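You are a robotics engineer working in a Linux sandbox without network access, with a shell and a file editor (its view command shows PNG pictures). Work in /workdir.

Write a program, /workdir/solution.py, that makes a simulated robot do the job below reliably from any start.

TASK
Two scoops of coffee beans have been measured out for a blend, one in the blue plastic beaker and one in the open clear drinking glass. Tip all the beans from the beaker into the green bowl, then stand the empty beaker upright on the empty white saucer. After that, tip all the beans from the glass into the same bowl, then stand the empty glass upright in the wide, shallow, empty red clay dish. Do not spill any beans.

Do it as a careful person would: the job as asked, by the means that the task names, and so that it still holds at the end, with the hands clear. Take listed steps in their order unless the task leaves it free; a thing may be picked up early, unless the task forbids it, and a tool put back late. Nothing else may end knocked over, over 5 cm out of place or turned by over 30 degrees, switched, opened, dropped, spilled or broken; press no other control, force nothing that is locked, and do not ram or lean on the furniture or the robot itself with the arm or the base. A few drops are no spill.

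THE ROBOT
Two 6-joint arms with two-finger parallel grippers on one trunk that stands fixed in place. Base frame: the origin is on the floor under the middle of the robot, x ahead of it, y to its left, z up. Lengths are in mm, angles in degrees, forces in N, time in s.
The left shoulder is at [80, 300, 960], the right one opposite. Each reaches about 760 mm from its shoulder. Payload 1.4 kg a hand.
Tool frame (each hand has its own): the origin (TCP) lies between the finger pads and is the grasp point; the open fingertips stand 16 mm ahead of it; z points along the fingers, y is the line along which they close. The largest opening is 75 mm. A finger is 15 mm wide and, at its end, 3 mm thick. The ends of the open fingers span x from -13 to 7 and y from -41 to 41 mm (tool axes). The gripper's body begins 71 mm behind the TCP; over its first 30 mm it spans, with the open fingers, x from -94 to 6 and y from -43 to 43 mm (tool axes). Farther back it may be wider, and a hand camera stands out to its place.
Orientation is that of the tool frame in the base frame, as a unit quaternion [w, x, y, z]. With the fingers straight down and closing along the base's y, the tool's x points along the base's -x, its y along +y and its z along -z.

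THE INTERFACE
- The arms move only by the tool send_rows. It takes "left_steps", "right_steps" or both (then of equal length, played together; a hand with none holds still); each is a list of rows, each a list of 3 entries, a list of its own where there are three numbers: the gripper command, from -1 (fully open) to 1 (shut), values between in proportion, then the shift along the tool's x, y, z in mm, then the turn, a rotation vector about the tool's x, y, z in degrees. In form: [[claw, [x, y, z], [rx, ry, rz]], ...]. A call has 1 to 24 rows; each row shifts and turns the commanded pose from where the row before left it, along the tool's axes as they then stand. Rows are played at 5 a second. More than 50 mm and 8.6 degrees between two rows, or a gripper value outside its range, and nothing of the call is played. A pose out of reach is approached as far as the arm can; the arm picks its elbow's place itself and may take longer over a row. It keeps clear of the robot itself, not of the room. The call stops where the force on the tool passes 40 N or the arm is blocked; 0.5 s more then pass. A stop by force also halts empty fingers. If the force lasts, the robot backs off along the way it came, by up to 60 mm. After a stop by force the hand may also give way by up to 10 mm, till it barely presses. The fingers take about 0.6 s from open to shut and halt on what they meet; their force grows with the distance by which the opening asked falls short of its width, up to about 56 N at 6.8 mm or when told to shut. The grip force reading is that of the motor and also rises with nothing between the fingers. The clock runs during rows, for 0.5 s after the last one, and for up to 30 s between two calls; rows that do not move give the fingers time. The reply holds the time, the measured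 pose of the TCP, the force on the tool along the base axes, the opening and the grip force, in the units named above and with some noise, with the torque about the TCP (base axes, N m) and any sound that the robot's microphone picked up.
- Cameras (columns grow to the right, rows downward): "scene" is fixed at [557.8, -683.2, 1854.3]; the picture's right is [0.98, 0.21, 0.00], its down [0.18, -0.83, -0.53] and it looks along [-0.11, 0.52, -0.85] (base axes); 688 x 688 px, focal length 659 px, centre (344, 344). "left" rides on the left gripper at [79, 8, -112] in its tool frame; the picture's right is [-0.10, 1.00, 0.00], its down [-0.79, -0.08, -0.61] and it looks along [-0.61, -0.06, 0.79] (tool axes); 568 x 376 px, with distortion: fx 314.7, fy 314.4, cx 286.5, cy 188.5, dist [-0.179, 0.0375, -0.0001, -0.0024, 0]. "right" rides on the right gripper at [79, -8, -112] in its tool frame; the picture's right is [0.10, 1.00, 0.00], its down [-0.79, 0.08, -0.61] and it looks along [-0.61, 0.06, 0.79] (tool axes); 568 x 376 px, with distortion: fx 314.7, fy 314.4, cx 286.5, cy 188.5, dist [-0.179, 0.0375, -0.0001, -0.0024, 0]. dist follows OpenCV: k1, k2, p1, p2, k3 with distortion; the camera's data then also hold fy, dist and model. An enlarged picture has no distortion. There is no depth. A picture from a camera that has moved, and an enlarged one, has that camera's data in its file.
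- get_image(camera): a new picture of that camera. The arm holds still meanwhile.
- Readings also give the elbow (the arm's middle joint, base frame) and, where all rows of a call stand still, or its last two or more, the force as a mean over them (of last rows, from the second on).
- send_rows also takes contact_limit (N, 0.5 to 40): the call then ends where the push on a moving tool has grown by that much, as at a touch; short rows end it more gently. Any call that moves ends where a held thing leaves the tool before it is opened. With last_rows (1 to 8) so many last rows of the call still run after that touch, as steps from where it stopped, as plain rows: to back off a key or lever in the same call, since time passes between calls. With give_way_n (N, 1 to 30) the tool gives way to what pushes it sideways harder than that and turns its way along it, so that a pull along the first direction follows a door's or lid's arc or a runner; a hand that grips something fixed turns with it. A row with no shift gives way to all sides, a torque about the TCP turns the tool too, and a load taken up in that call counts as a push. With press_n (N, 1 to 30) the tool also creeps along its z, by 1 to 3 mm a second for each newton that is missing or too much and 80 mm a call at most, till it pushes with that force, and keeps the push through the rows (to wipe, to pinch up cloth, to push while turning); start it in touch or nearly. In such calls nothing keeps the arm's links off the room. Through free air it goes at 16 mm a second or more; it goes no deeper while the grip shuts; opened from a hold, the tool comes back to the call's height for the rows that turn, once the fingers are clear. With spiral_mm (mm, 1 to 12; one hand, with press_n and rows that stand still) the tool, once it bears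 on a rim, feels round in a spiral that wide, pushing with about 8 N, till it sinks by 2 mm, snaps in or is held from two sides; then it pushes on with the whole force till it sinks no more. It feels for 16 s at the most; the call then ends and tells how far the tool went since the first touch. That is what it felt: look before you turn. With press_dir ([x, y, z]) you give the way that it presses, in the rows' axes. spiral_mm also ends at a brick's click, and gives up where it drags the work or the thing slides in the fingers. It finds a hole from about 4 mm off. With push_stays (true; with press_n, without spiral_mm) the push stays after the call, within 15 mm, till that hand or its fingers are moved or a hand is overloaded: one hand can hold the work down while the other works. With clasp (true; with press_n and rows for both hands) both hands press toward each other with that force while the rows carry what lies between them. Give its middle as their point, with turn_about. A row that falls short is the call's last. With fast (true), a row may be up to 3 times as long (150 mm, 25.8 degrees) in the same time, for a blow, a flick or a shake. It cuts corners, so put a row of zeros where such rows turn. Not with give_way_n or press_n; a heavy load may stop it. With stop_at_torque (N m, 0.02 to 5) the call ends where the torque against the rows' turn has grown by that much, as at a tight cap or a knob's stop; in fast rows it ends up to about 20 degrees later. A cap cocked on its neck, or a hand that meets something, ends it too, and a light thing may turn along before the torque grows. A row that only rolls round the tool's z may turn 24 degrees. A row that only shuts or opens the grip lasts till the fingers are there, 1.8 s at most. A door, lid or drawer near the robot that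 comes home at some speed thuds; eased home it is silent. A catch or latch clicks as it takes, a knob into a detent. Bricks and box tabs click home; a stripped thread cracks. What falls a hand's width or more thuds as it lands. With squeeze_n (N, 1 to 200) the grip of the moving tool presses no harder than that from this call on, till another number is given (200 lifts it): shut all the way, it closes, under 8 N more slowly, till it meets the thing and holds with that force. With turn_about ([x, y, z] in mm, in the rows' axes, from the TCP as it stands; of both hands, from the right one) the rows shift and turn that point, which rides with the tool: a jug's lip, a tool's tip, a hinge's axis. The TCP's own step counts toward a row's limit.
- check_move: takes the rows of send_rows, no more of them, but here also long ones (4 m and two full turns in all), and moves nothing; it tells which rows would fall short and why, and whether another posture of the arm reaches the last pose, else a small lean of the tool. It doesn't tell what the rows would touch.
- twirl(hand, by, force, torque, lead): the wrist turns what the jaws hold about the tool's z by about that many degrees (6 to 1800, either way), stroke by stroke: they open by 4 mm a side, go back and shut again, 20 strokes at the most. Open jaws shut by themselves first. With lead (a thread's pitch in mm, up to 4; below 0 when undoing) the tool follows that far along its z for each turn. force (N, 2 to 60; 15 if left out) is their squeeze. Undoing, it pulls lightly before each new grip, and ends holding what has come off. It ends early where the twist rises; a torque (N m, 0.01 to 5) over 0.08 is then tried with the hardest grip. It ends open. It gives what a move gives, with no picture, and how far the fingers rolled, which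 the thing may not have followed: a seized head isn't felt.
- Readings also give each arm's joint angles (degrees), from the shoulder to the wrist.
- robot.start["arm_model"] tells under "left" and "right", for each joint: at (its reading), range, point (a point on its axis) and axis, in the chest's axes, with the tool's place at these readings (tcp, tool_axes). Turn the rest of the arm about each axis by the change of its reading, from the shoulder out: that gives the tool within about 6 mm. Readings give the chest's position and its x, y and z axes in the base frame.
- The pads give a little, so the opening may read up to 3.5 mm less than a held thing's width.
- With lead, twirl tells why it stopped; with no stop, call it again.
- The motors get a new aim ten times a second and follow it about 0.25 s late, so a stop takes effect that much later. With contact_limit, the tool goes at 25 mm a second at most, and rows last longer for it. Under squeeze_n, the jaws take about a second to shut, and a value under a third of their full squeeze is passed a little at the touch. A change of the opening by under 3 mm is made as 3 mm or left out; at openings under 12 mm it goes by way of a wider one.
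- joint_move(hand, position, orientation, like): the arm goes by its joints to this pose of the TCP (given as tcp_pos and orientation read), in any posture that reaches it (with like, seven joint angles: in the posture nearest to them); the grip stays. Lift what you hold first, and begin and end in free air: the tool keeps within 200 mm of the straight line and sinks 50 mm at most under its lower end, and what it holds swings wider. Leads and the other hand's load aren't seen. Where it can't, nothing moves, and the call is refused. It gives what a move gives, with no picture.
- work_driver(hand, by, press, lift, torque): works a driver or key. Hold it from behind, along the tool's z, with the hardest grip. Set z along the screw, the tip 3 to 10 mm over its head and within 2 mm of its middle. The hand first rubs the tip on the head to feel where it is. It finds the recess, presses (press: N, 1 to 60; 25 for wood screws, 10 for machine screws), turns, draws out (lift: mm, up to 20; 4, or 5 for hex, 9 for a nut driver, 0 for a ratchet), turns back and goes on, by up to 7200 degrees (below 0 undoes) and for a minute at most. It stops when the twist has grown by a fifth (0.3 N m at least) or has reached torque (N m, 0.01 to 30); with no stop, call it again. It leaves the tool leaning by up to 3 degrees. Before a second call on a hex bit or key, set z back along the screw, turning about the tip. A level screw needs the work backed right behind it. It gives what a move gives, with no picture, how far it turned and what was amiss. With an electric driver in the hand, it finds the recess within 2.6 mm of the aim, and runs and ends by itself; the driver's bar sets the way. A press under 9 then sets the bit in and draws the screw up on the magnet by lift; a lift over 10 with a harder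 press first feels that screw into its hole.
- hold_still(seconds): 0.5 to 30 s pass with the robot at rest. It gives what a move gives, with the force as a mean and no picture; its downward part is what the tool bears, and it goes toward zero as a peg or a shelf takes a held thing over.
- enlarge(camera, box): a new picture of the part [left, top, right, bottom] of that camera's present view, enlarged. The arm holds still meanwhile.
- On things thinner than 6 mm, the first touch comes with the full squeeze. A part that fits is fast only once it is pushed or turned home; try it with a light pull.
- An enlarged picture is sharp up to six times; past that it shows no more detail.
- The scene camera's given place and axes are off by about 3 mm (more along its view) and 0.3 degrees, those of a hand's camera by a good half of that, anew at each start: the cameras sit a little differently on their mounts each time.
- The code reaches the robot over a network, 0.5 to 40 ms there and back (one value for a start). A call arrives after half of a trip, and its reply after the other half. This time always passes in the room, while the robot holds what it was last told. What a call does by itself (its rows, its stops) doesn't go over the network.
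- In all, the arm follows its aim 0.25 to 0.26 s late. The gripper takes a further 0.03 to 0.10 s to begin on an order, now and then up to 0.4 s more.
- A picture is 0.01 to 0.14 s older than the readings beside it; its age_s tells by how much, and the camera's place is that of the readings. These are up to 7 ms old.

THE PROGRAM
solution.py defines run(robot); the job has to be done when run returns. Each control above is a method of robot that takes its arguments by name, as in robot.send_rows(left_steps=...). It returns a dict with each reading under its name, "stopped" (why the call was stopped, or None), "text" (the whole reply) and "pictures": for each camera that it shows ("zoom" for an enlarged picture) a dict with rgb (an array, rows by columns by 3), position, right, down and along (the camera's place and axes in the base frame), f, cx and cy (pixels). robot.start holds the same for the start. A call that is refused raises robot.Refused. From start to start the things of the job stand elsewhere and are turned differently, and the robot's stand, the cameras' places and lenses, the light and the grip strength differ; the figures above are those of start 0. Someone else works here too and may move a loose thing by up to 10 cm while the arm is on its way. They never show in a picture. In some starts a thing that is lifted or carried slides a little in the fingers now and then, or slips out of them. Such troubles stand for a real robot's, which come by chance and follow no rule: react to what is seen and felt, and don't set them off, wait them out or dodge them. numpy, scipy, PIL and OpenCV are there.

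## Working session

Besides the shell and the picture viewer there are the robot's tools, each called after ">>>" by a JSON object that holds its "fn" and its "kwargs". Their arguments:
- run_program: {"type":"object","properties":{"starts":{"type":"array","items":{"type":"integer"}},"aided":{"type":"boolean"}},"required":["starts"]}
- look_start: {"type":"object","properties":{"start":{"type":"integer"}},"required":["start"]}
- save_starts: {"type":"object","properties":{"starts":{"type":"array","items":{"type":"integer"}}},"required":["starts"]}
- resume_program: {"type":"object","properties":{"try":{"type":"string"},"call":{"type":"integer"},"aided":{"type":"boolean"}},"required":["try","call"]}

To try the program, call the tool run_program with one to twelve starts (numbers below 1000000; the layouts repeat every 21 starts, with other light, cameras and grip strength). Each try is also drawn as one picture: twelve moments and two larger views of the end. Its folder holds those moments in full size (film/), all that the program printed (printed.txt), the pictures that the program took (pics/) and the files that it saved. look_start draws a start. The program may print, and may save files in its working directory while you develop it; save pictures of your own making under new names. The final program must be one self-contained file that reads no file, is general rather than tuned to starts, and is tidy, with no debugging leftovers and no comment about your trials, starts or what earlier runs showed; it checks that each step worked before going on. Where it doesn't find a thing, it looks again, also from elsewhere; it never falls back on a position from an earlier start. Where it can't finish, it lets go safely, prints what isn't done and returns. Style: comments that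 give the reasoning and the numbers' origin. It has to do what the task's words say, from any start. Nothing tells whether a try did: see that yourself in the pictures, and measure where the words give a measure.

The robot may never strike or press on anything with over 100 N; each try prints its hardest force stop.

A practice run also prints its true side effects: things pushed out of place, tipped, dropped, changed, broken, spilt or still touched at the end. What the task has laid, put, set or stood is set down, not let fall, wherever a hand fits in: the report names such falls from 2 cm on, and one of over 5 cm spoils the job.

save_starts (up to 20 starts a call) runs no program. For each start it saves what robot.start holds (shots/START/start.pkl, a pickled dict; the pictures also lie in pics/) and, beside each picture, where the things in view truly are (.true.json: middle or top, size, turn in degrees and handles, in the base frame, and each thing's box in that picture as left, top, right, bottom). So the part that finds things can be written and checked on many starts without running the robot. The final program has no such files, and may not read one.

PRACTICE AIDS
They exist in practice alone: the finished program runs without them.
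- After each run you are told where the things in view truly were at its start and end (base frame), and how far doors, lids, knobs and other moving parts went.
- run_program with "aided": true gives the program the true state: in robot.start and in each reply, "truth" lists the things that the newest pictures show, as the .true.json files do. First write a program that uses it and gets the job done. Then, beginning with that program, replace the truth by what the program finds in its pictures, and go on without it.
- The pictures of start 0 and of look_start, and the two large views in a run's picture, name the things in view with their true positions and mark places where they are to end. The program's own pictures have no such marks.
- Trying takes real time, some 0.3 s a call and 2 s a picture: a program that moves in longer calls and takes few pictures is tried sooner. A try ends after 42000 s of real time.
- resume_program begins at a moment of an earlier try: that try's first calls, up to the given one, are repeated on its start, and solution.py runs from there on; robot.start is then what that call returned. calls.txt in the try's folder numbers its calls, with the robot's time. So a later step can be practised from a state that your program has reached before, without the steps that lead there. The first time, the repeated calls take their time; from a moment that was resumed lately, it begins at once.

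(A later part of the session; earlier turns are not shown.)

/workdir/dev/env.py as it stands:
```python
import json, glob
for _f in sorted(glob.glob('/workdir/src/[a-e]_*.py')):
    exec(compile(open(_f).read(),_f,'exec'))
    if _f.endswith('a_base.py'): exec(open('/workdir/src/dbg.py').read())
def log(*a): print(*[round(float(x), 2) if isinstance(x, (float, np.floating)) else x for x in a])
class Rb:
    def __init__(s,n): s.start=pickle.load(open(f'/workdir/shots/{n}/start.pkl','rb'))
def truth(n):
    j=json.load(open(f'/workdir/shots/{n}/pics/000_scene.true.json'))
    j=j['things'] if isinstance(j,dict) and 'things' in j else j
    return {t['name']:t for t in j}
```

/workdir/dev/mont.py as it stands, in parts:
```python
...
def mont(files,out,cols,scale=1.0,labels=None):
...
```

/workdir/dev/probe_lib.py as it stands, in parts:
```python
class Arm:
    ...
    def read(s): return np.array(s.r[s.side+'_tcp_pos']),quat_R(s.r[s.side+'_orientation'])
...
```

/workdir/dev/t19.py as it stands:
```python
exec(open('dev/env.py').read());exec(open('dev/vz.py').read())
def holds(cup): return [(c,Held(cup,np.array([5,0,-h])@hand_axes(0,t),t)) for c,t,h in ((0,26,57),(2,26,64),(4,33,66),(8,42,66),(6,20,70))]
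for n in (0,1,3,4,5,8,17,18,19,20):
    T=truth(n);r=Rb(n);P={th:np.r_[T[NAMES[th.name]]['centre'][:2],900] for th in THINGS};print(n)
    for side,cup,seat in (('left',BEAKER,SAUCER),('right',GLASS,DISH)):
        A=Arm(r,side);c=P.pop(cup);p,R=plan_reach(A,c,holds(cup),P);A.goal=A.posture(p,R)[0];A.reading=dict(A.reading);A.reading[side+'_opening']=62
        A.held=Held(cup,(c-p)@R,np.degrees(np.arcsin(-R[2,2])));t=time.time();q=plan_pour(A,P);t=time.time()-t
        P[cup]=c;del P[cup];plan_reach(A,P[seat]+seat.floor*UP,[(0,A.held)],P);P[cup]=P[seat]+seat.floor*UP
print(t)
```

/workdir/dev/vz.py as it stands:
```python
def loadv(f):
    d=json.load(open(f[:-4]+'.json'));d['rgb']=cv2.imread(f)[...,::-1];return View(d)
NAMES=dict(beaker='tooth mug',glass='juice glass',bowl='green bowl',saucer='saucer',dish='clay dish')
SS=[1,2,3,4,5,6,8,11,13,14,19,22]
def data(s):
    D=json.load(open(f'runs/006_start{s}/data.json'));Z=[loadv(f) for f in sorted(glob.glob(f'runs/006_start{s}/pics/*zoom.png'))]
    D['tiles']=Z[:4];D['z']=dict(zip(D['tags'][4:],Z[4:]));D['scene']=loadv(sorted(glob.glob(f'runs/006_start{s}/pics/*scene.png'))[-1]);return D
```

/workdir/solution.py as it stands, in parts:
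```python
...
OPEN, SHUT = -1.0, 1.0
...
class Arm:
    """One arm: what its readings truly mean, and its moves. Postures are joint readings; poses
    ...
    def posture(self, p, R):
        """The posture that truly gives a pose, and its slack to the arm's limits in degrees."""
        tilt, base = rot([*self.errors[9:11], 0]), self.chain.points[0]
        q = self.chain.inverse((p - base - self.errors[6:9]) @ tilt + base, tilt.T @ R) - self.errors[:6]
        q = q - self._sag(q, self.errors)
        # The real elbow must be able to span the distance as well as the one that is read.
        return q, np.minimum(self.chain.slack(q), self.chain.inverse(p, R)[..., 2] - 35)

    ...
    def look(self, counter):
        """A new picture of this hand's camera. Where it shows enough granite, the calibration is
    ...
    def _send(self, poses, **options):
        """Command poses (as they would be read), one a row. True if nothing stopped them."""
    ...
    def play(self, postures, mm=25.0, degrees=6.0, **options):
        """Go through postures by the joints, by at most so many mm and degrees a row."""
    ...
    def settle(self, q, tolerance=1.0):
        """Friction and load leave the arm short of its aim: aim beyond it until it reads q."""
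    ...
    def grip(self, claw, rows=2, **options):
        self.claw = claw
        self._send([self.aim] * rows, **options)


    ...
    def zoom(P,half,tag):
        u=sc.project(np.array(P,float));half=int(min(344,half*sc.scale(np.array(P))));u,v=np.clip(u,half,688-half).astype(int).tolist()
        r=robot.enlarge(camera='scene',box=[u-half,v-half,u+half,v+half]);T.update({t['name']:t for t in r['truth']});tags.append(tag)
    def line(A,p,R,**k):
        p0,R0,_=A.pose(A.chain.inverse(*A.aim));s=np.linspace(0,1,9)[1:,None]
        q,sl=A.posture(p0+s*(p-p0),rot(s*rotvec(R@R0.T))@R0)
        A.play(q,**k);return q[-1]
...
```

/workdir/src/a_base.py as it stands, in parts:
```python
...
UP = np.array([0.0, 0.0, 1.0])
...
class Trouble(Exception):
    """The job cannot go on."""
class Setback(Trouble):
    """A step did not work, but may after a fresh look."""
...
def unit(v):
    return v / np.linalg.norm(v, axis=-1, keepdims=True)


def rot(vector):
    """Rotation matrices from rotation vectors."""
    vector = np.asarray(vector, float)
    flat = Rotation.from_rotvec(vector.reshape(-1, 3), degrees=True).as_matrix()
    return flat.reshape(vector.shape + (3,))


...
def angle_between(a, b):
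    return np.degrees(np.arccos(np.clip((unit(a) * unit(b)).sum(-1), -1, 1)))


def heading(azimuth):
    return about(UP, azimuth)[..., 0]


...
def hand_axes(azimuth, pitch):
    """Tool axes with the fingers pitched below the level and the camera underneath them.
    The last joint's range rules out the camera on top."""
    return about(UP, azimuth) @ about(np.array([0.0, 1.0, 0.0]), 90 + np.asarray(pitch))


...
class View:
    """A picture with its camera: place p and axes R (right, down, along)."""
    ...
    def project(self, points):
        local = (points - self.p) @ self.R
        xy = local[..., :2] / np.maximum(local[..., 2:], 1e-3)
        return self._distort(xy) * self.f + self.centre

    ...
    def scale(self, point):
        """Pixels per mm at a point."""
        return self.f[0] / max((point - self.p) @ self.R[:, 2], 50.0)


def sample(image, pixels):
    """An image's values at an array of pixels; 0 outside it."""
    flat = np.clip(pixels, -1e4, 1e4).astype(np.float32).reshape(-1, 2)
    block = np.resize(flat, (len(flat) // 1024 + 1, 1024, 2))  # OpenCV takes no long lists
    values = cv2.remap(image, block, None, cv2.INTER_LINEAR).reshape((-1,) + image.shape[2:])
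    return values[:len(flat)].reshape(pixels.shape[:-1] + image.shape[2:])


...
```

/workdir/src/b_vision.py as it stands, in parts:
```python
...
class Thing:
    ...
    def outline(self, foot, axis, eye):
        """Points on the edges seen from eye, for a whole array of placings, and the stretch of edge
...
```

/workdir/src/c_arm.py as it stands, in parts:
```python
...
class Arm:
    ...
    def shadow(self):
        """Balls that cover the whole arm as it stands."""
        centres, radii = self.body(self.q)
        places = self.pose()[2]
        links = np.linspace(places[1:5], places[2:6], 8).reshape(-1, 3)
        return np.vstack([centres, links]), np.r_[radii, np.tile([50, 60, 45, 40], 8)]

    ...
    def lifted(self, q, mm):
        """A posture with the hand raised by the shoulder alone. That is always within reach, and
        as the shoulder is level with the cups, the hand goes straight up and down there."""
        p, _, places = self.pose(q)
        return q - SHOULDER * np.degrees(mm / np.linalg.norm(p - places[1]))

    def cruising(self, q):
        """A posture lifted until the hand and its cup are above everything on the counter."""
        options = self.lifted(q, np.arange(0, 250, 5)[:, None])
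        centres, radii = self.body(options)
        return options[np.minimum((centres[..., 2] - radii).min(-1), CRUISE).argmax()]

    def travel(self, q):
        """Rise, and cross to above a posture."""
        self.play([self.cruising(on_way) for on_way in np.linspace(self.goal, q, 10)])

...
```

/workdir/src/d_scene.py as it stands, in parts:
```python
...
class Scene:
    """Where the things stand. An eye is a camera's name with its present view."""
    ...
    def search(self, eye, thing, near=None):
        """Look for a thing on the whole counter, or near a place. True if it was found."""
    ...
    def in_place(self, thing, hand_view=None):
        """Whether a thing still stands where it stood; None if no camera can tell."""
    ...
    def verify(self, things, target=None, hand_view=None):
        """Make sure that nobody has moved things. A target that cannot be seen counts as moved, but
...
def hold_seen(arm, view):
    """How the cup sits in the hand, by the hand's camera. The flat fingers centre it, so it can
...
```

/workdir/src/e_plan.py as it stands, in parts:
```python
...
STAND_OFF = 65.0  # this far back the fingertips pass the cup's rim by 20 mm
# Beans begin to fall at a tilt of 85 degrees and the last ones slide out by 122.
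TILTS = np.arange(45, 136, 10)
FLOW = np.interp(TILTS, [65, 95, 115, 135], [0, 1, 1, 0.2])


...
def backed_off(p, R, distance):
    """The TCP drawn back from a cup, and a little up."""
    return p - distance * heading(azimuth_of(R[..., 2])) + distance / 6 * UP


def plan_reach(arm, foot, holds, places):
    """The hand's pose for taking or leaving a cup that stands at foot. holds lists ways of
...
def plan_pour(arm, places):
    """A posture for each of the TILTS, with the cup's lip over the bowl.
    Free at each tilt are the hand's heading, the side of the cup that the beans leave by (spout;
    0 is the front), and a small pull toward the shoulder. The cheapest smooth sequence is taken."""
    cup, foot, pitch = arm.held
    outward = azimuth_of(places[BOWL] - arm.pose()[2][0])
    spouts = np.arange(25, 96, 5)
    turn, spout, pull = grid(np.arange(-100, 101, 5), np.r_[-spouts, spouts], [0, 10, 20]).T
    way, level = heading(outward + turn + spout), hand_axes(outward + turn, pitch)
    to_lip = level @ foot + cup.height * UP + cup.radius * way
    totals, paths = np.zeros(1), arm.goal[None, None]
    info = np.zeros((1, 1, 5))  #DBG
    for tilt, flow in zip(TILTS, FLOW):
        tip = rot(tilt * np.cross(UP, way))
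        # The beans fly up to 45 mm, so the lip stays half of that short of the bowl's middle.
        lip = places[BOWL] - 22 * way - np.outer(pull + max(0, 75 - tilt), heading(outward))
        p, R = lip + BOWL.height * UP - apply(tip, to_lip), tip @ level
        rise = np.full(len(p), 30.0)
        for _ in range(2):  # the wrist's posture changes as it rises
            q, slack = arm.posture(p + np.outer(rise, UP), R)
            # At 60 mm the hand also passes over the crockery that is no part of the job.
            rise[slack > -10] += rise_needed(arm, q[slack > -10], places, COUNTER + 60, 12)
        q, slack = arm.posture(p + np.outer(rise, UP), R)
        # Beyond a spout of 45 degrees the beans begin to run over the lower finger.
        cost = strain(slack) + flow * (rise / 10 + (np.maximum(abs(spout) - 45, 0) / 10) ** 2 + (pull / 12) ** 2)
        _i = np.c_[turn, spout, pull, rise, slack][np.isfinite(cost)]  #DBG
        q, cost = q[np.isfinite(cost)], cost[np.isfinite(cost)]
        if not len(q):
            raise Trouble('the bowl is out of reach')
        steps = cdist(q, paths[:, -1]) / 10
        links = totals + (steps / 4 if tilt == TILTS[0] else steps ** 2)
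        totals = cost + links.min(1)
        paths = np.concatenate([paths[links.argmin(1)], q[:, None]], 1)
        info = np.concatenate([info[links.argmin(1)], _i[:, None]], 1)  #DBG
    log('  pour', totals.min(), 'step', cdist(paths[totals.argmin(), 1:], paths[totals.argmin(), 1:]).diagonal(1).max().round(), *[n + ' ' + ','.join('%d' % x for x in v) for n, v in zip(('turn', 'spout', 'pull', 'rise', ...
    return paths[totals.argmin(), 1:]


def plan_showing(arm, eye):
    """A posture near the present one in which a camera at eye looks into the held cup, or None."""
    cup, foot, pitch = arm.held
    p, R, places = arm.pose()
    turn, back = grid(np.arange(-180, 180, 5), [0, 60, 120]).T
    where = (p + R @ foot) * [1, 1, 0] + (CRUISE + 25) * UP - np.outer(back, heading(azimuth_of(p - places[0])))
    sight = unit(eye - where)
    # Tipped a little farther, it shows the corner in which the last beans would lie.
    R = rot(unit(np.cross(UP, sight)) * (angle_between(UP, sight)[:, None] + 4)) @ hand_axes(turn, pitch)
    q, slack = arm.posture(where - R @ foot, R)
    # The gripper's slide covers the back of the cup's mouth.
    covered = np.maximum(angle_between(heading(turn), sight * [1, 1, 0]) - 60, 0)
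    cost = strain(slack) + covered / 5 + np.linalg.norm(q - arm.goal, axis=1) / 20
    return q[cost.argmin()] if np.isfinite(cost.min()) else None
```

```bash
cd /workdir && python3 - <<'EOF'
s=open('src/e_plan.py').read()
s=s.replace('''TILTS = np.arange(45, 136, 10)
FLOW = np.interp(TILTS, [65, 95, 115, 135], [0, 1, 1, 0.2])
''','''TILTS = np.r_[45:105:10, 105:136:5]
FLOW = np.interp(TILTS, [65, 95, 115, 135], [0, 1, 0.6, 0.1])
''')
s=s.replace("    totals, paths = np.zeros(1), arm.goal[None, None]\n","    totals, paths, plans = np.zeros(1), arm.goal[None, None], []\n")
s=s.replace('''        if not len(q):
            raise Trouble('the bowl is out of reach')
''','''        if not len(q):
            break
''')
s=s.replace("steps = cdist(q, paths[:, -1]) / 10","steps = cdist(q, paths[:, -1]) / 8")
a=s.index("    log('  pour'");b=s.index("def plan_showing")
s=s[:a]+'''        if tilt >= 110:  # over a far bowl it is better to stop short and leave more to shaking
            plans.append((totals.min() + np.interp(tilt, [110, 115, 120, 135], [90, 50, 28, 0]), paths[totals.argmin(), 1:]))
            plans[-1] += (info[totals.argmin(), 1:],)  #DBG
    if not plans:
        raise Trouble('the bowl is out of reach')
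    _c, _q, _i = min(plans, key=lambda plan: plan[0]); log('  pour', _c, 'to', TILTS[len(_q) - 1], 'step', cdist(_q, _q).diagonal(1).max().round(), *[n + ' ' + ','.join('%d' % x for x in v) for n, v in zip(('turn', 'spout', 'pull', 'rise', 'slack'), _i[[0, 4, 6, min(8, len(_i) - 1), -1]].T)])  #DBG
    return min(plans, key=lambda plan: plan[0])[1]


'''+s[b:]
open('src/e_plan.py','w').write(s)
EOF
cat > src/f_job.py <<'EOF'


# ---------------------------------------------------------------- the job

# Ways to take a cup: cost, the hand's pitch, and the TCP's height on the cup. The flatter the hand,
# the freer the cup's mouth is of the fingers, but the camera below must clear what lies there.
GRASPS = (0, 24, 62), (2, 27, 64), (4, 33, 66), (9, 42, 66), (5, 19, 70)
SQUEEZE = 25  # N: holds the full glass level, and leaves the plastic beaker round
TRIES = 6


class Job:
    def __init__(self, robot):
        self.robot = robot
        self.arms = {side: Arm(robot, side) for side in ('left', 'right')}
        self.scene = None
        self.seated = set()

    # ---- looking

    @staticmethod
    def posture_at(arm, p, azimuth, pitch, roll=0):
        """The posture for a pose that is given for the left hand and mirrored for the right."""
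        sign = 1 if arm.side == 'left' else -1
        return arm.posture(np.multiply(p, [1.0, sign, 1]), hand_axes(sign * azimuth, pitch) @ rot([0, 0, sign * roll]))[0]

    def park(self, arm, azimuth=55):
        """Fold the arm and swing it outward, out of the scene camera's sight lines."""
        q = self.posture_at(arm, [60, 300, 1045] + 225 * heading(azimuth), azimuth, 42)
        if abs(arm.cruising(q) - arm.goal).max() > 3:
            arm.travel(q)

    def calibrate(self, arm):
        """Sight the granite with the wrist rolled both ways, which tells the joints' errors from
        the camera's. The later poses are spares for when glare spoils a sighting."""
        for pose in (([430, 250, 1090], -8, 55), ([540, 170, 1150], -15, 20, 85), ([520, 250, 1150], 10, 20, -85),
                     ([420, 120, 1100], -30, 55), ([430, 330, 1100], 10, 55, -40), ([400, 50, 1120], -20, 45, 40)):
            if len(arm.sightings) < 3:
                arm.travel(self.posture_at(arm, *pose))
                arm.look(self.scene.counter)
        if not arm.sightings:
            raise Trouble(f'the {arm.side} hand cannot find its bearings')

    def find(self, thing):
        """Look near where it was, then everywhere, then with the arms elsewhere, then from the hands."""
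        scene, last = self.scene, self.scene.places.get(thing)
        if last is not None and scene.search(scene.overhead, thing, last):
            return
        for azimuth in 55, 0:
            for arm in self.arms.values():
                self.park(arm, azimuth)
            if scene.search(scene.overhead, thing):
                return
        for arm in self.arms.values():
            if arm.held:
                continue
            self.calibrate(arm)
            for azimuth in -45, -20, 5:
                if thing not in scene.places:
                    arm.travel(self.posture_at(arm, [60, 300, 1060] + 350 * heading(azimuth), azimuth, 68))
                    scene.search((arm.side, arm.look(scene.counter)), thing)
            self.park(arm)
            if thing in scene.places:
                return
        raise Trouble(f'no upright {thing.name} is to be seen')

    def survey(self):
        """With the arms out of the way, bring the places of all things up to date."""
        for arm in self.arms.values():
            self.park(arm)
        in_hand = [arm.held.cup for arm in self.arms.values() if arm.held]
        for thing in THINGS:
            if thing not in in_hand and not (thing in self.scene.places and self.scene.in_place(thing)):
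                self.find(thing)
        log('PLACES', {t.name: p.round(1).tolist() for t, p in self.scene.places.items()})  #DBG

    def steady_look(self, arm):
        arm.settle()
        return arm.look(self.scene.counter)

    def has_slid(self, arm, view):
        """Note how the cup sits in the hand now. True if plans made before no longer hold."""
        before, arm.held = arm.held, hold_seen(arm, view)
        return np.linalg.norm(arm.held.foot - before.foot) > 3 or abs(arm.held.pitch - before.pitch) > 3

    # ---- the steps

    def take(self, arm, cup):
        scene = self.scene
        self.calibrate(arm)
        foot, others = scene.places[cup], {thing: at for thing, at in scene.places.items() if thing is not cup}
        # The TCP stays 5 mm short of the cup's axis, which still leaves the pads well across it.
        holds = [(cost, Held(cup, np.array([5, 0, -height]) @ hand_axes(0, pitch), pitch))
                 for cost, pitch, height in GRASPS]
        p, R = plan_reach(arm, foot, holds, others)
        q = arm.posture(backed_off(p, R, STAND_OFF), R)[0]
        arm.travel(q)
        scene.verify(scene.places)
        arm.play([q], mm=14)
        scene.verify([cup], cup, self.steady_look(arm))
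        self.among_things = arm
        for distance in 28, 0:  # at 28 mm the fingers still have 10 mm to spare on each side
            arm.line(backed_off(p, R, distance), R)
            scene.verify([cup], cup, self.steady_look(arm))
        state(self, arm, cup, 'in')  #DBG
        arm.grip(SHUT, squeeze_n=SQUEEZE)
        if not 2 * cup.radius - 10 < arm.opening < 2 * cup.radius + 1:
            raise Setback(f'the fingers missed the {cup.name}')
        p, R, _ = arm.pose()
        arm.held = Held(cup, (foot - p) @ R * [1, 0, 1], np.degrees(np.arcsin(-R[2, 2])))
        del scene.places[cup]
        arm.play([arm.lifted(arm.goal, 30)], mm=6)
        self.has_slid(arm, self.steady_look(arm))
        state(self, arm, cup, 'lifted')  #DBG

    def pour(self, arm):
        scene, cup = self.scene, arm.held.cup
        for _ in range(TRIES):
            path = plan_pour(arm, scene.places)
            arm.travel(path[0])
            arm.settle(1)
            scene.verify(scene.places)
            arm.play(path[:3], mm=12, degrees=4)  # to 65 degrees, where no bean moves yet
            view = self.steady_look(arm)
            scene.verify([BOWL], BOWL, view)
            if not self.has_slid(arm, view):
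                break
        else:
            raise Setback(f'the {cup.name} keeps sliding')
        for q in path[3:]:
            arm.play([q], mm=6, degrees=1.5)  # slowly, so that the beans trickle rather than rush
            arm.settle(1)
            state(self, arm, cup, 'tilt')  #DBG
        self.shake(arm)
        state(self, arm, cup, 'shaken'); arm.look(scene.counter)  #DBG
        arm.play(path[::-1], mm=14, degrees=5)

    @staticmethod
    def shake(arm):
        """Jog the tipped cup along its axis by 8 mm; that does as much as 10 more degrees of tilt."""
        q = arm.goal
        p, R, _ = arm.pose(q)
        drawn_up = arm.posture(p - 8 * R @ (UP @ hand_axes(0, arm.held.pitch)), R)[0]
        arm._send([drawn_up, q] * 5 + [q] * 4)

    def looks_empty(self, arm):
        scene = self.scene
        q = plan_showing(arm, scene.overhead[1].p)
        log('show', q)
        if q is not None:
            arm.travel(q)
            arm.settle()
            p, R, _ = arm.pose()
            view = scene.zoom(scene.overhead, p + R @ arm.held.foot, 110)
            keep(self, arm, 'show', view)  #DBG
        return True

    def set_down(self, arm, foot, seat=None):
        scene, cup = self.scene, arm.held.cup
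        for _ in range(TRIES):
            # Should the cup have swivelled so far that the camera would land first, it may be set
            # down leaning a little: it rocks upright from 25 degrees and more.
            holds = [(lean * 3, arm.held._replace(pitch=arm.held.pitch + lean)) for lean in (0, 3, 6, 10)]
            p, R = plan_reach(arm, foot, holds, scene.places)
            arm.travel(arm.posture(p, R)[0])
            scene.verify(scene.places)
            for height in 55, 14:  # above the dish's rim, and just above the floor
                arm.play([arm.lifted(arm.posture(p, R)[0], height)], mm=10)
                view = self.steady_look(arm)
                scene.verify([seat] if seat else [], seat, view)
                if self.has_slid(arm, view):
                    break
            else:
                break
        else:
            raise Setback(f'the {cup.name} keeps sliding')
        state(self, arm, cup, 'hover')  #DBG
        # The forces are too rough to feel the landing, but the hand stops following its command.
        q = arm.posture(p, R)[0]
        for height in range(8, -21, -4):
            arm.play([arm.lifted(q, height)], mm=3)
            if arm.pose()[0][2] - arm.pose(arm.goal)[0][2] > 5:
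                break
        if abs(arm.pose()[0][2] - p[2]) > 10:
            raise Setback(f'the {cup.name} did not land where it should')
        arm.goal, arm.droop, arm.sense = arm.q, np.zeros(6), np.zeros(6)  # neither carry nor press
        arm.grip(SHUT)
        state(self, arm, cup, 'down')  #DBG
        scene.places[cup], arm.held = foot, None
        self.let_go(arm)

    @staticmethod
    def let_go(arm):
        """Open the hand and draw it back from around whatever stands between the fingers."""
        arm.grip(OPEN)
        p, R, _ = arm.pose()
        if p[2] < CRUISE:
            arm.line(backed_off(p, R, STAND_OFF), R)

    def serve(self, arm, cup, seat):
        """Empty a cup and stand it on its seat. After a setback, look afresh and go on from there."""
        scene = self.scene
        for _ in range(TRIES):
            try:
                self.survey()
                if cup in scene.emptied and not arm.held and np.linalg.norm(scene.places[cup] - scene.places[seat]) < 15:
                    self.seated.add(cup)
                    return
                if not arm.held:
                    self.take(arm, cup)
                if cup not in scene.emptied:
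                    self.pour(arm)
                    if not self.looks_empty(arm):
                        raise Setback(f'beans are left in the {cup.name}')
                    scene.emptied.add(cup)
                self.set_down(arm, scene.places[seat] + seat.floor * UP, seat)
            except Setback as setback:
                print(f'Looking again: {setback}.')
                log('SETBACK', setback)  #DBG
                if not arm.held:
                    self.let_go(arm)
        raise Trouble(f'too many setbacks with the {cup.name}')

    def run(self):
        for arm in self.arms.values():
            # The hands start beside the counter's front edge and below its top.
            p, R, _ = arm.pose()
            arm.line(p + [-40, 0, 80], R, mm=20)
            arm.play([self.posture_at(arm, [290, 300, 1040], 0, 45)])
            self.park(arm)
        self.scene = Scene(self.robot, self.arms)
        self.serve(self.arms['left'], BEAKER, SAUCER)
        self.serve(self.arms['right'], GLASS, DISH)


def run(robot):
    job = Job(robot)
    try:
        job.run()
    except Trouble as trouble:
        print(trouble)
    finish(job)  #DBG
EOF
cat > src/dbg.py <<'EOF'

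import time, pickle  #DBG
np.set_printoptions(precision=1, suppress=True, linewidth=250)  #DBG
def log(*a):  #DBG
    with open('log.txt', 'a') as f: print(*[round(float(x), 2) if isinstance(x, (float, np.floating)) else x for x in a], file=f)  #DBG
REC = []  #DBG
def keep(job, arm, tag, view):  #DBG
    d = dict(view.__dict__); d['rgb'] = cv2.imencode('.jpg', d['rgb'][..., ::-1], [cv2.IMWRITE_JPEG_QUALITY, 97])[1]  #DBG
    with open('rec.pkl', 'ab') as f: pickle.dump(dict(tag=tag, side=arm.side, view=d, pose=arm.pose(), opening=arm.opening, held=arm.held and (arm.held.cup.name, arm.held.foot, arm.held.pitch), shadow=arm.shadow(), places={t.name: p for t, p in job.scene.places.items()}), f)  #DBG
def state(job, arm, cup, tag):  #DBG
    p, R, _ = arm.pose(); sc = job.scene.overhead[1]; P = job.scene.places[BOWL] + 70 * UP if tag in ('tilt', 'shaken') else p - 30 * UP  #DBG
    if 'truth' not in job.robot.start and tag != 'shaken': return  #DBG
    half = int(170 * sc.scale(P)); u, v = np.clip(sc.project(P), half, 688 - half).astype(int).tolist()  #DBG
    r = job.robot.enlarge(camera='scene', box=[u - half, v - half, u + half, v + half]); keep(job, arm, tag, View(r['pictures']['zoom']))  #DBG
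    T = {t['name']: t for t in r.get('truth', [])}; t = T.get({'beaker': 'tooth mug', 'glass': 'juice glass'}[cup.name])  #DBG
    if t and tag == 'in': state.off = job.scene.places[cup] + 45 * UP - t['centre']  #DBG
    ax = UP @ hand_axes(0, arm.held.pitch) if arm.held else UP @ R  #DBG
    log('STATE', tag, t and ((t['centre'] + getattr(state, 'off', 0) - p) @ R, t['tilt'], t['centre'], t['foot_top_z']), 'believed', arm.held and arm.held.foot + 45 * ax, angle_between(R @ ax, UP), 'bowl', [T['green bowl'][k] for k in ('centre', 'yaw')] if 'green bowl' in T else '')  #DBG
def finish(job):  #DBG
    if not job.scene: return  #DBG
    a = job.arms['left']; S = job.scene  #DBG
    for t in (BEAKER, GLASS, BOWL):  #DBG
        if t in S.places: keep(job, a, 'end ' + t.name, S.zoom(S.overhead, S.places[t] + 30 * UP, 110))  #DBG
    for tile in S.TILES: keep(job, a, 'end tile', S.zoom(S.overhead, tile, 260))  #DBG
    for a in job.arms.values(): log('errors', a.errors)  #DBG
EOF
cat > build.sh <<'EOF'
#!/bin/bash
# build.sh        -> development build (with logging); build.sh final -> tidy build
cd /workdir
if [ "$1" = final ]; then cat src/[a-f]_*.py | grep -v '#DBG' > solution.py
else cat src/a_base.py src/dbg.py src/[b-f]_*.py > solution.py; fi
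python3 -c "import ast;ast.parse(open('solution.py').read())" && wc -l solution.py
EOF
chmod +x build.sh; sed -i 's/^        return arm.look(self.scene.counter)$/        view = arm.look(self.scene.counter); keep(self, arm, "hand", view); return view  #DBG\n&/' src/f_job.py; sed -i '/self.among_things/d' src/f_job.py; ./build.sh; sed -i 's/((0,26,57),(2,26,64),(4,33,66),(8,42,66),(6,20,70))/((0, 24, 62), (2, 27, 64), (4, 33, 66), (9, 42, 66), (5, 19, 70))/; s/for n in (0,1,3,4,5,8,17,18,19,20)/for n in (1,4,5,19)/' dev/t19.py; python3 dev/t19.py | grep -v reach
```

```text
1099 solution.py
1
  pour 37.94 to 135 step 12.0 turn 40,60,70,65,70 spout 55,45,35,35,25 pull 0,0,0,0,20 rise 58,16,14,28,37 slack 12,10,9,9,5
  pour 30.15 to 135 step 12.0 turn 25,40,50,70,70 spout 35,40,35,25,25 pull 0,0,0,0,0 rise 58,12,12,16,47 slack 15,12,10,9,9
4
  pour 53.06 to 125 step 13.0 turn -35,-55,-65,-60,-50 spout -60,-50,-40,-40,-40 pull 0,0,0,0,20 rise 58,17,19,33,39 slack 10,8,7,6,7
  pour 64.64 to 120 step 14.0 turn 35,50,50,45,40 spout 65,55,50,50,50 pull 0,0,0,0,10 rise 58,17,27,40,46 slack 7,7,7,6,4
5
  pour 66.78 to 120 step 12.0 turn -35,-50,-55,-45,-40 spout -65,-55,-50,-50,-50 pull 10,10,0,10,20 rise 58,19,29,41,44 slack 8,7,7,6,4
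  pour 32.86 to 135 step 12.0 turn 30,40,60,70,70 spout 45,45,35,30,25 pull 0,0,0,0,20 rise 57,14,12,21,34 slack 14,11,9,10,8
19
  pour 88.79 to 120 step 12.0 turn -25,-40,-50,-40,-35 spout -75,-65,-55,-55,-55 pull 10,10,10,10,20 rise 58,21,32,46,50 slack 10,9,7,4,1
  pour 50.54 to 130 step 12.0 turn -35,-50,-60,-65,-65 spout -60,-50,-40,-35,-30 pull 0,0,10,10,20 rise 58,15,15,23,32 slack 11,8,8,6,3
1.457719326019287
```

>>> {"fn": "run_program", "kwargs": {"starts": [4,19], "aided": true}}

```text
start 4: the program ran to its end; ended at 349 s after 360 calls; force stops 0; side effects: juice glass is still touched; picture: runs/007_start4/film.png
truly, at the start (base frame, mm): tooth mug middle [502.0, 78.0, 945.0], turned -12.0 degrees; green bowl middle [634.0, 25.0, 938.0], turned 94.0 degrees; saucer middle [591.0, 349.0, 908.0], turned -144.0 degrees; juice glass middle [545.0, -120.0, 945.0], turned -20.0 degrees; clay dish middle [622.0, -271.0, 918.0], turned -30.0 degrees; cutlery top drawer middle [602.0, 350.0, 760.0], slid to 0.0 (shut 0.0, open 270.0); linen top drawer middle [601.0, -260.0, 738.0], slid to 0.0 (shut 0.0, open 270.0); cutlery second drawer middle [602.0, 350.0, 597.0], slid to 0.0 (shut 0.0, open 270.0); sauce bowl middle [770.0, 310.0, 930.0], turned 90.0 degrees; small clay dish middle [760.0, 470.0, 920.0], turned 90.0 degrees; orange half middle [790.0, -440.0, 930.0], turned 90.0 degrees; tomato middle [800.0, 180.0, 928.0], turned 88.0 degrees; linen middle drawer middle [597.0, -260.0, 512.0], slid to -0.0 (shut 0.0, open 270.0); tomato middle [802.0, 121.0, 926.0], turned 93.0 degrees
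truly, at the end (base frame, mm): tooth mug middle [597.0, 350.0, 950.0], turned 23.0 degrees; green bowl middle [639.0, 20.0, 938.0], turned 76.0 degrees; saucer middle [591.0, 349.0, 908.0], turned -143.0 degrees; juice glass middle [191.0, -482.0, 1065.0], turned -107.0 degrees; clay dish middle [622.0, -271.0, 918.0], turned -30.0 degrees
truly, parts that move: cutlery top drawer slides from 0 (shut) to 270 (open) mm: 0 at the start, 0 to 0 on the way, 0 at the end; linen top drawer slides from 0 (shut) to 270 (open) mm: 0 at the start, 0 to 0 on the way, 0 at the end; cutlery second drawer slides from 0 (shut) to 270 (open) mm: 0 at the start, 0 to 0 on the way, 0 at the end; linen middle drawer slides from 0 (shut) to 270 (open) mm: -0 at the start, -0 to -0 on the way, -0 at the end
Looking again: the bowl has been moved.
Looking again: the beaker did not land where it should.
Looking again: the bowl has been moved.
Looking again: the glass keeps sliding.
the hand has no room for the glass at [ 617. -268.]

start 19: the program ran to its end; ended at 287 s after 291 calls; force stops 0; side effects: juice glass is still touched; picture: runs/007_start19/film.png
truly, at the start (base frame, mm): tooth mug middle [520.0, 75.0, 945.0], turned -12.0 degrees; green bowl middle [647.0, -65.0, 938.0], turned 83.0 degrees; saucer middle [596.0, 334.0, 908.0], turned -37.0 degrees; juice glass middle [511.0, -174.0, 945.0], turned -77.0 degrees; clay dish middle [639.0, -341.0, 918.0], turned -76.0 degrees; cutlery top drawer middle [602.0, 350.0, 760.0], slid to 0.0 (shut 0.0, open 270.0); linen top drawer middle [601.0, -260.0, 738.0], slid to 0.0 (shut 0.0, open 270.0); cutlery second drawer middle [602.0, 350.0, 597.0], slid to 0.0 (shut 0.0, open 270.0);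 sauce bowl middle [770.0, 310.0, 930.0], turned 90.0 degrees; small clay dish middle [760.0, 470.0, 920.0], turned 90.0 degrees; orange half middle [790.0, -440.0, 930.0], turned 90.0 degrees; tomato middle [800.0, 180.0, 928.0], turned 88.0 degrees; linen middle drawer middle [597.0, -260.0, 512.0], slid to -0.0 (shut 0.0, open 270.0); tomato middle [802.0, 121.0, 926.0], turned 93.0 degrees
truly, at the end (base frame, mm): tooth mug middle [596.0, 336.0, 950.0], turned 26.0 degrees; green bowl middle [648.0, -64.0, 938.0], turned 71.0 degrees; saucer middle [596.0, 334.0, 908.0], turned -37.0 degrees; juice glass middle [631.0, -341.0, 955.0], turned -104.0 degrees; clay dish middle [639.0, -341.0, 918.0], turned -76.0 degrees; orange half middle [790.0, -440.0, 930.0], turned 90.0 degrees; linen top drawer middle [601.0, -260.0, 738.0], slid to 0.0 (shut 0.0, open 270.0); walnut middle [846.0, -246.0, 916.0], turned -90.0 degrees; orange half middle [790.0, -520.0, 930.0], turned 90.0 degrees; small board middle [830.0, -480.0, 906.0], turned 90.0 degrees; walnut middle [870.0, -263.0, 918.0], turned 5.0 degrees; orange half middle [870.0, -440.0, 930.0], turned 90.0 degrees; walnut dish middle [880.0, -240.0, 912.0], turned 90.0 degrees; walnut middle [876.0, -212.0, 917.0], turned 179.0 degrees; jar of coffee beans middle [800.0, -100.0, 954.0], turned -90.0 degrees; lid of the coffee beans jar middle [800.0, -100.0, 1004.0], turned -90.0 degrees
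truly, parts that move: cutlery top drawer slides from 0 (shut) to 270 (open) mm: 0 at the start, 0 to 0 on the way, 0 at the end; linen top drawer slides from 0 (shut) to 270 (open) mm: 0 at the start, 0 to 0 on the way, 0 at the end; cutlery second drawer slides from 0 (shut) to 270 (open) mm: 0 at the start, 0 to 0 on the way, 0 at the end; linen middle drawer slides from 0 (shut) to 270 (open) mm: -0 at the start, -0 to -0 on the way, -0 at the end
Looking again: the bowl has been moved.
Looking again: the bowl has been moved.
the hand has no room for the glass at [ 642. -344.]
```

```bash
cd /workdir; wc -l src/*.py | tail -9; grep -E "STATE|SETBACK|hold|pour|reach|check bowl 8" runs/007_start4/log.txt | sed 's/array//g; s/  */ /g; s/\.0\b//g' | cut -c1-175 | head -75
```

```text
  213 src/a_base.py
  120 src/b_vision.py
  260 src/c_arm.py
  126 src/d_scene.py
   25 src/dbg.py
  113 src/e_plan.py
  242 src/f_job.py
 1099 total
 reach [496. 84. 900.] cost 1.5 turn -0 pitch 24 height 62
STATE in (([14.3, 1.3, 10.9]), 0, [502, 78, 945], [900, 990]) believed None 0 bowl [[634, 25, 938], 94]
 hold beaker [51.5 0.5 30.5] 25.4 rating 0.79 was [56.3 0. 29. ] 23.9
STATE lifted (([13.9, 0.4, 10.7]), 4, [501, 79, 975], [928, 1022]) believed [10.9 0. 11.2] 4.98 bowl [[634, 25, 938], 94]
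 pour 58.27 to 125 step 13 turn -40,-55,-70,-60,-45 spout -60,-50,-40,-40,-45 pull 10,10,0,10,10 rise 58,17,21,32,51 slack 8,8,6,7,4
 hold beaker [53. 1. 30.5] 25.4 rating 0.76 was [51.5 0. 30.5] 25.4
STATE tilt (([13.6, -1.6, 12. ]), 75, [676, 86, 1012], [962, 1061]) believed [12.4 0. 11.2] 74.93 bowl [[634, 25, 938], 94]
STATE tilt (([ 9.4, -1.5, 11.7]), 85, [672, 82, 1012], [968, 1057]) believed [12.4 0. 11.2] 84.74 bowl [[634, 25, 938], 94]
STATE tilt (([12.4, -1.5, 12.4]), 95, [683, 71, 1018], [971, 1064]) believed [12.4 0. 11.2] 94.89 bowl [[634, 25, 938], 94]
STATE tilt (([11.8, -1.3, 12.5]), 106, [678, 65, 1034], [980, 1088]) believed [12.4 0. 11.2] 105 bowl [[634, 25, 938], 94]
STATE tilt (([10.6, -1.7, 13. ]), 111, [671, 66, 1045], [989, 1102]) believed [12.4 0. 11.2] 110.14 bowl [[634, 25, 938], 94]
STATE tilt (([ 8.1, -0.7, 11.3]), 116, [656, 68, 1049], [990, 1107]) believed [12.4 0. 11.2] 115.12 bowl [[636, 25, 938], 94]
STATE tilt (([10.3, -1.5, 13. ]), 121, [660, 64, 1065], [1005, 1125]) believed [12.4 0. 11.2] 120.25 bowl [[636, 25, 938], 94]
STATE tilt (([ 9.5, -1. , 12.3]), 126, [646, 64, 1069], [1008, 1130]) believed [12.4 0. 11.2] 124.97 bowl [[636, 25, 938], 94]
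STATE shaken (([ 9.5, -0.8, 12.1]), 126, [646, 65, 1068], [1007, 1129]) believed [12.4 0. 11.2] 125.41 bowl [[635, 25, 939], 95]
 reach [591. 356. 905.] cost 0 turn 0 pitch 25.4 height 60.97
SETBACK the bowl has been moved
 reach [591. 356. 905.] cost 0 turn 0 pitch 25.4 height 60.97
 hold beaker [51.5 1. 29.5] 25.4 rating 0.81 was [53. 0. 30.5] 25.4
 hold beaker [51.5 0.5 29.5] 25.4 rating 0.8 was [51.5 0. 29.5] 25.4
STATE hover (([13.9, -2. , 7.8]), 2, [596, 348, 968], [922, 1014]) believed [10.9 0. 10.2] 2.24 bowl [[631, 20, 938], 84]
SETBACK the beaker did not land where it should
 reach [591. 356. 905.] cost 0 turn 0 pitch 25.4 height 59.19
 hold beaker [51.5 0.5 29. ] 25.4 rating 0.8 was [51.5 0. 29.5] 25.4
 hold beaker [50.8 0.5 29.5] 25.9 rating 0.81 was [51.5 0. 29. ] 25.4
STATE hover (([13.7, -0.5, 7.5]), 1, [594, 349, 964], [918, 1010]) believed [10.3 0. 9.8] 2.24 bowl [[631, 20, 938], 84]
STATE down (([13.7, -0.8, 8.3]), 0, [597, 349, 950], [905, 996]) believed [10.3 0. 9.8] 1.04 bowl [[631, 20, 938], 84]
 reach [ 539. -115.5 900. ] cost 1.5 turn 0 pitch 24 height 62
STATE in (([15.4, 0.4, 12.1]), 0, [545, -120, 945], [900, 990]) believed None 0 bowl [[631, 20, 938], 84]
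 hold glass [53.6 -0.5 28.9] 23.89 rating 0.7 was [56.1 0. 30.4] 23.89
STATE lifted (([16. , -0.9, 11.2]), 4, [545, -120, 976], [928, 1024]) believed [12.4 0. 10.6] 3.67 bowl [[631, 20, 938], 84]
 pour 64.68 to 125 step 14 turn 35,50,50,45,35 spout 65,55,50,50,50 pull 0,0,0,0,20 rise 58,19,28,41,50 slack 7,6,6,6,3
 hold glass [54.1 0. 29.9] 23.89 rating 0.63 was [53.6 -0. 28.9] 23.89
STATE tilt (([13.9, 2.4, 12.1]), 75, [684, -34, 1017], [968, 1067]) believed [12.9 0. 11.6] 75.14 bowl [[631, 20, 938], 84]
STATE tilt (([13.5, 1.7, 12.4]), 85, [682, -29, 1016], [975, 1056]) believed [12.9 0. 11.6] 85.34 bowl [[631, 20, 938], 84]
STATE tilt (([12. , 1. , 11.5]), 95, [677, -24, 1022], [984, 1059]) believed [12.9 0. 11.6] 95.28 bowl [[631, 20, 938], 84]
STATE tilt (([10.9, 1.5, 12.5]), 105, [669, -22, 1042], [998, 1087]) believed [12.9 0. 11.6] 105.09 bowl [[630, 19, 938], 82]
STATE tilt (([ 9.9, 1.3, 12.5]), 110, [656, -24, 1044], [996, 1093]) believed [12.9 0. 11.6] 110.02 bowl [[630, 19, 938], 82]
STATE tilt (([ 8.1, 0.8, 15.1]), 112, [662, -16, 1060], [1012, 1108]) believed [12.9 0. 11.6] 115.06 bowl [[630, 19, 938], 82]
STATE tilt (([ 7.2, 0.6, 14.2]), 117, [648, -19, 1066], [1015, 1116]) believed [12.9 0. 11.6] 120.24 bowl [[630, 19, 938], 82]
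STATE tilt (([ 7.1, 0.9, 14.2]), 122, [634, -22, 1073], [1021, 1125]) believed [12.9 0. 11.6] 125.13 bowl [[631, 19, 938], 82]
STATE shaken (([ 8.2, -0. , 14.1]), 122, [634, -21, 1071], [1019, 1123]) believed [12.9 0. 11.6] 125.41 bowl [[632, 18, 938], 82]
 reach [ 617. -267.5 904. ] cost 0 turn 0 pitch 23.89 height 61.53
SETBACK the bowl has been moved
 reach [ 617. -267.5 904. ] cost 0 turn 0 pitch 23.89 height 61.53
 hold glass [46. -1. 37.5] 28.39 rating 0.7 was [54.1 0. 29.9] 23.89
 reach [ 617. -267.5 904. ] cost 0 turn 0 pitch 28.39 height 58.31
 hold glass [50.2 -1. 39.4] 25.89 rating 0.72 was [46. -0. 37.5] 28.39
 reach [ 617. -267.5 904. ] cost 0 turn 0 pitch 25.89 height 62.32
 hold glass [46. -1. 35.7] 26.89 rating 0.7 was [50.2 -0. 39.4] 25.89
 reach [ 617. -267.5 904. ] cost 0 turn 0 pitch 26.89 height 57.2
 hold glass [49.1 -1. 42.9] 28.39 rating 0.66 was [46. -0. 35.7] 26.89
 reach [ 617. -267.5 904. ] cost 0 turn 0 pitch 28.39 height 63.6
 hold glass [49.5 -1. 39.9] 27.89 rating 0.74 was [49.1 -0. 42.9] 28.39
 hold glass [38.1 0. 32.6] 29.89 rating 0.66 was [49.5 -0. 39.9] 27.89
 reach [ 617. -267.5 904. ] cost 7 turn -15 pitch 29.89 height 49.26
 hold glass [39.1 -0.5 30.5] 28.89 rating 0.61 was [38.1 0. 32.6] 29.89
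 hold glass [31.5 -1. 12.7] 20.89 rating 0.67 was [39.1 -0. 30.5] 28.89
SETBACK the glass keeps sliding
 reach [ 617. -267.5 904. ] cost inf turn -70 pitch 20.89 height 33.95
```

```bash
cd /workdir && cat >> dev/vz.py <<'EOF'
import sys;sys.path.insert(0,'/workdir/dev');from mont import mont
TH={t.name:t for t in THINGS}
def recs(run):
    out=[]
    with open(f'/workdir/runs/{run}/rec.pkl','rb') as f:
        while True:
            try: r=pickle.load(f)
            except EOFError: return out
            v=View.__new__(View);v.__dict__.update(r['view']);v.rgb=np.ascontiguousarray(cv2.imdecode(v.rgb,1)[...,::-1]);r['view']=v;out.append(r)
def drawo(im,v,th,foot,axis,col=(0,255,0),k=1):
    p,t=th.outline(foot[None],axis,v.p)
    for q in v.project(p[0][np.abs(t[0]).sum(1)>0]): cv2.circle(im,tuple((q*k).round().astype(int).tolist()),1,col,-1)
def gam(v,g=.6): return np.ascontiguousarray((255*(v.rgb[...,::-1]/255.)**g).astype(np.uint8))
EOF
python3 - <<'EOF'
exec(open('dev/env.py').read());exec(open('dev/vz.py').read())
ims=[]
for run in ('007_start4','007_start19'):
  for r in recs(run):
    if r['tag']=='shaken':
        v=r['view'];im=gam(v,.75);C,Rr=r['shadow'];b=r['places']['bowl']
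        d=np.hypot(np.maximum(np.linalg.norm(C[:,:2]-b[:2],axis=1)-75,0),np.maximum(C[:,2]-975,0))-Rr;d[-32:]=99;p,R,_=r['pose']
        print(run,r['side'],[(((C[i]-p)@R).round().tolist(),d[i].round()) for i in d.argsort()[:3]])
        for c,rad,e in zip(C,Rr,d):
            if e<45 or rad>30 and e<99: cv2.circle(im,v.project(c).astype(int).tolist(),int(rad*v.scale(c)),(0,0,255) if e<20 else (255,255,0),1)
        ims.append(im)
mont(ims,'dev/m1.png',2,1)
EOF
```

```text
007_start4 left [([-86.0, -48.0, -64.0], np.float64(5.0)), ([-86.0, -48.0, -64.0], np.float64(5.0)), ([-79.0, -47.0, -59.0], np.float64(8.0))]
007_start4 right [([-86.0, 51.0, -64.0], np.float64(10.0)), ([-86.0, 51.0, -64.0], np.float64(10.0)), ([-79.0, 50.0, -59.0], np.float64(10.0))]
007_start19 left [([-86.0, 49.0, -64.0], np.float64(9.0)), ([-86.0, 49.0, -64.0], np.float64(9.0)), ([-79.0, 48.0, -59.0], np.float64(11.0))]
007_start19 right [([-79.0, 50.0, -59.0], np.float64(7.0)), ([-72.0, 49.0, -54.0], np.float64(8.0)), ([-86.0, 51.0, -64.0], np.float64(9.0))]
```

View /workdir/dev/m1.png

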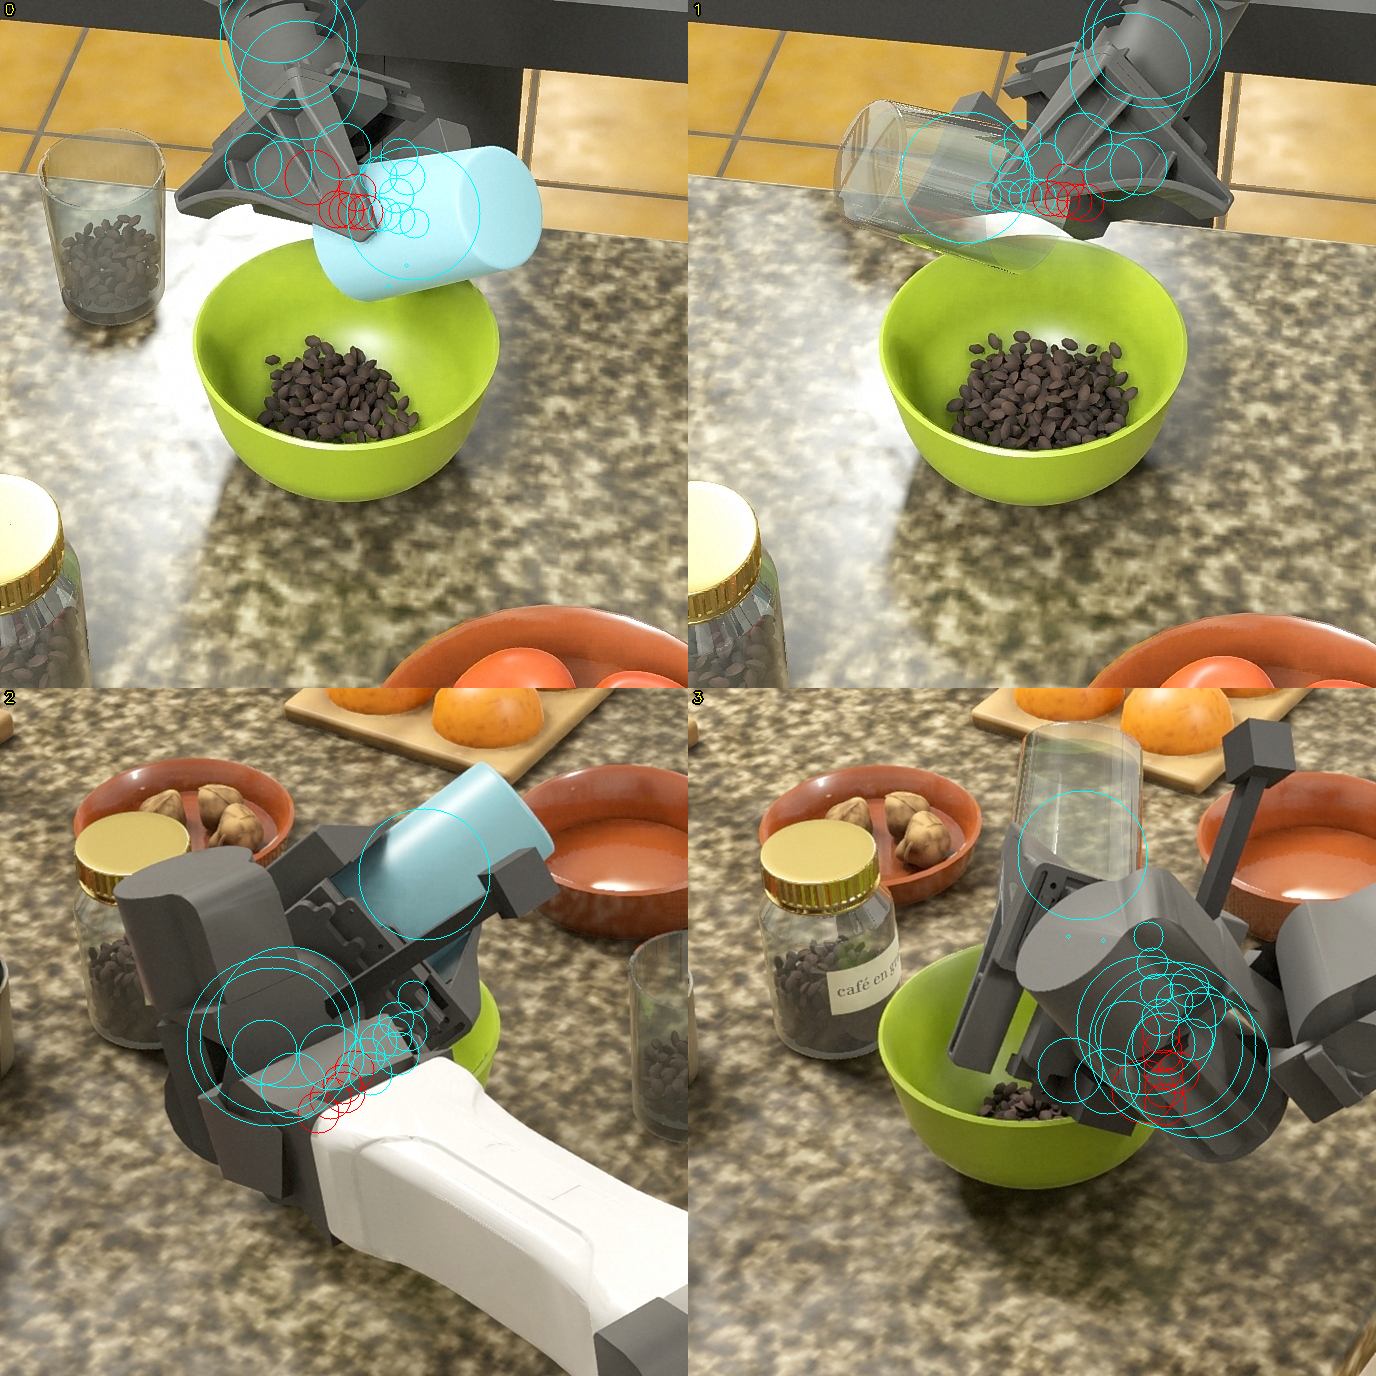

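```bash
cd /workdir && cat > dev/t21.py <<'EOF'
exec(open('dev/env.py').read());exec(open('dev/vz.py').read())
A=[r for run in ('007_start4','007_start19') for r in recs(run) if r['view'].size[0]==688 and not r['tag'].startswith('end')]
def dirn(r): p,R,_=r['pose'];return unit((r['view'].p-p)@R)
ims=[];L=[]
for ax,sg,val in ((0,-1,-44),(0,1,-20),(2,1,-60),(1,1,50),(1,-1,-50),(2,-1,-70)):
    r=max(A,key=lambda r:dirn(r)[ax]*sg);p,R,_=r['pose'];o=[i for i in range(3) if i!=ax];rg={0:(-130,110),1:(-120,120),2:(-210,30)}
    a,b=np.meshgrid(np.arange(*rg[o[0]],.5),np.arange(*rg[o[1]],.5));P=np.zeros(a.shape+(3,));P[...,ax]=val;P[...,o[0]]=a;P[...,o[1]]=b
    im=np.ascontiguousarray(sample(gam(r['view'],.6),r['view'].project(p+P@R.T)));ov=im.copy()
    for k in (0,1):
        for t in range(-200,121,20):
            x=(t-rg[o[k]][0])*2
            if 0<x<480: cv2.line(ov,(x,0)[::1-2*k],(x,480)[::1-2*k],(0,0,255),1);cv2.putText(im,str(t),((x-10,475),(0,x))[k],0,.33,(255,0,0));cv2.putText(ov,str(t),((x-10,475),(0,x))[k],0,.33,(255,0,0))
    ims.append(cv2.addWeighted(im,.7,ov,.3,0));L.append('xyz'[ax]+'=%d '%val+str(dirn(r).round(2).tolist())+' op%d'%r['opening'])
mont(ims,'dev/m1.png',3,1,L)
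EOF
python3 dev/t21.py
```

```text
(no output)
```

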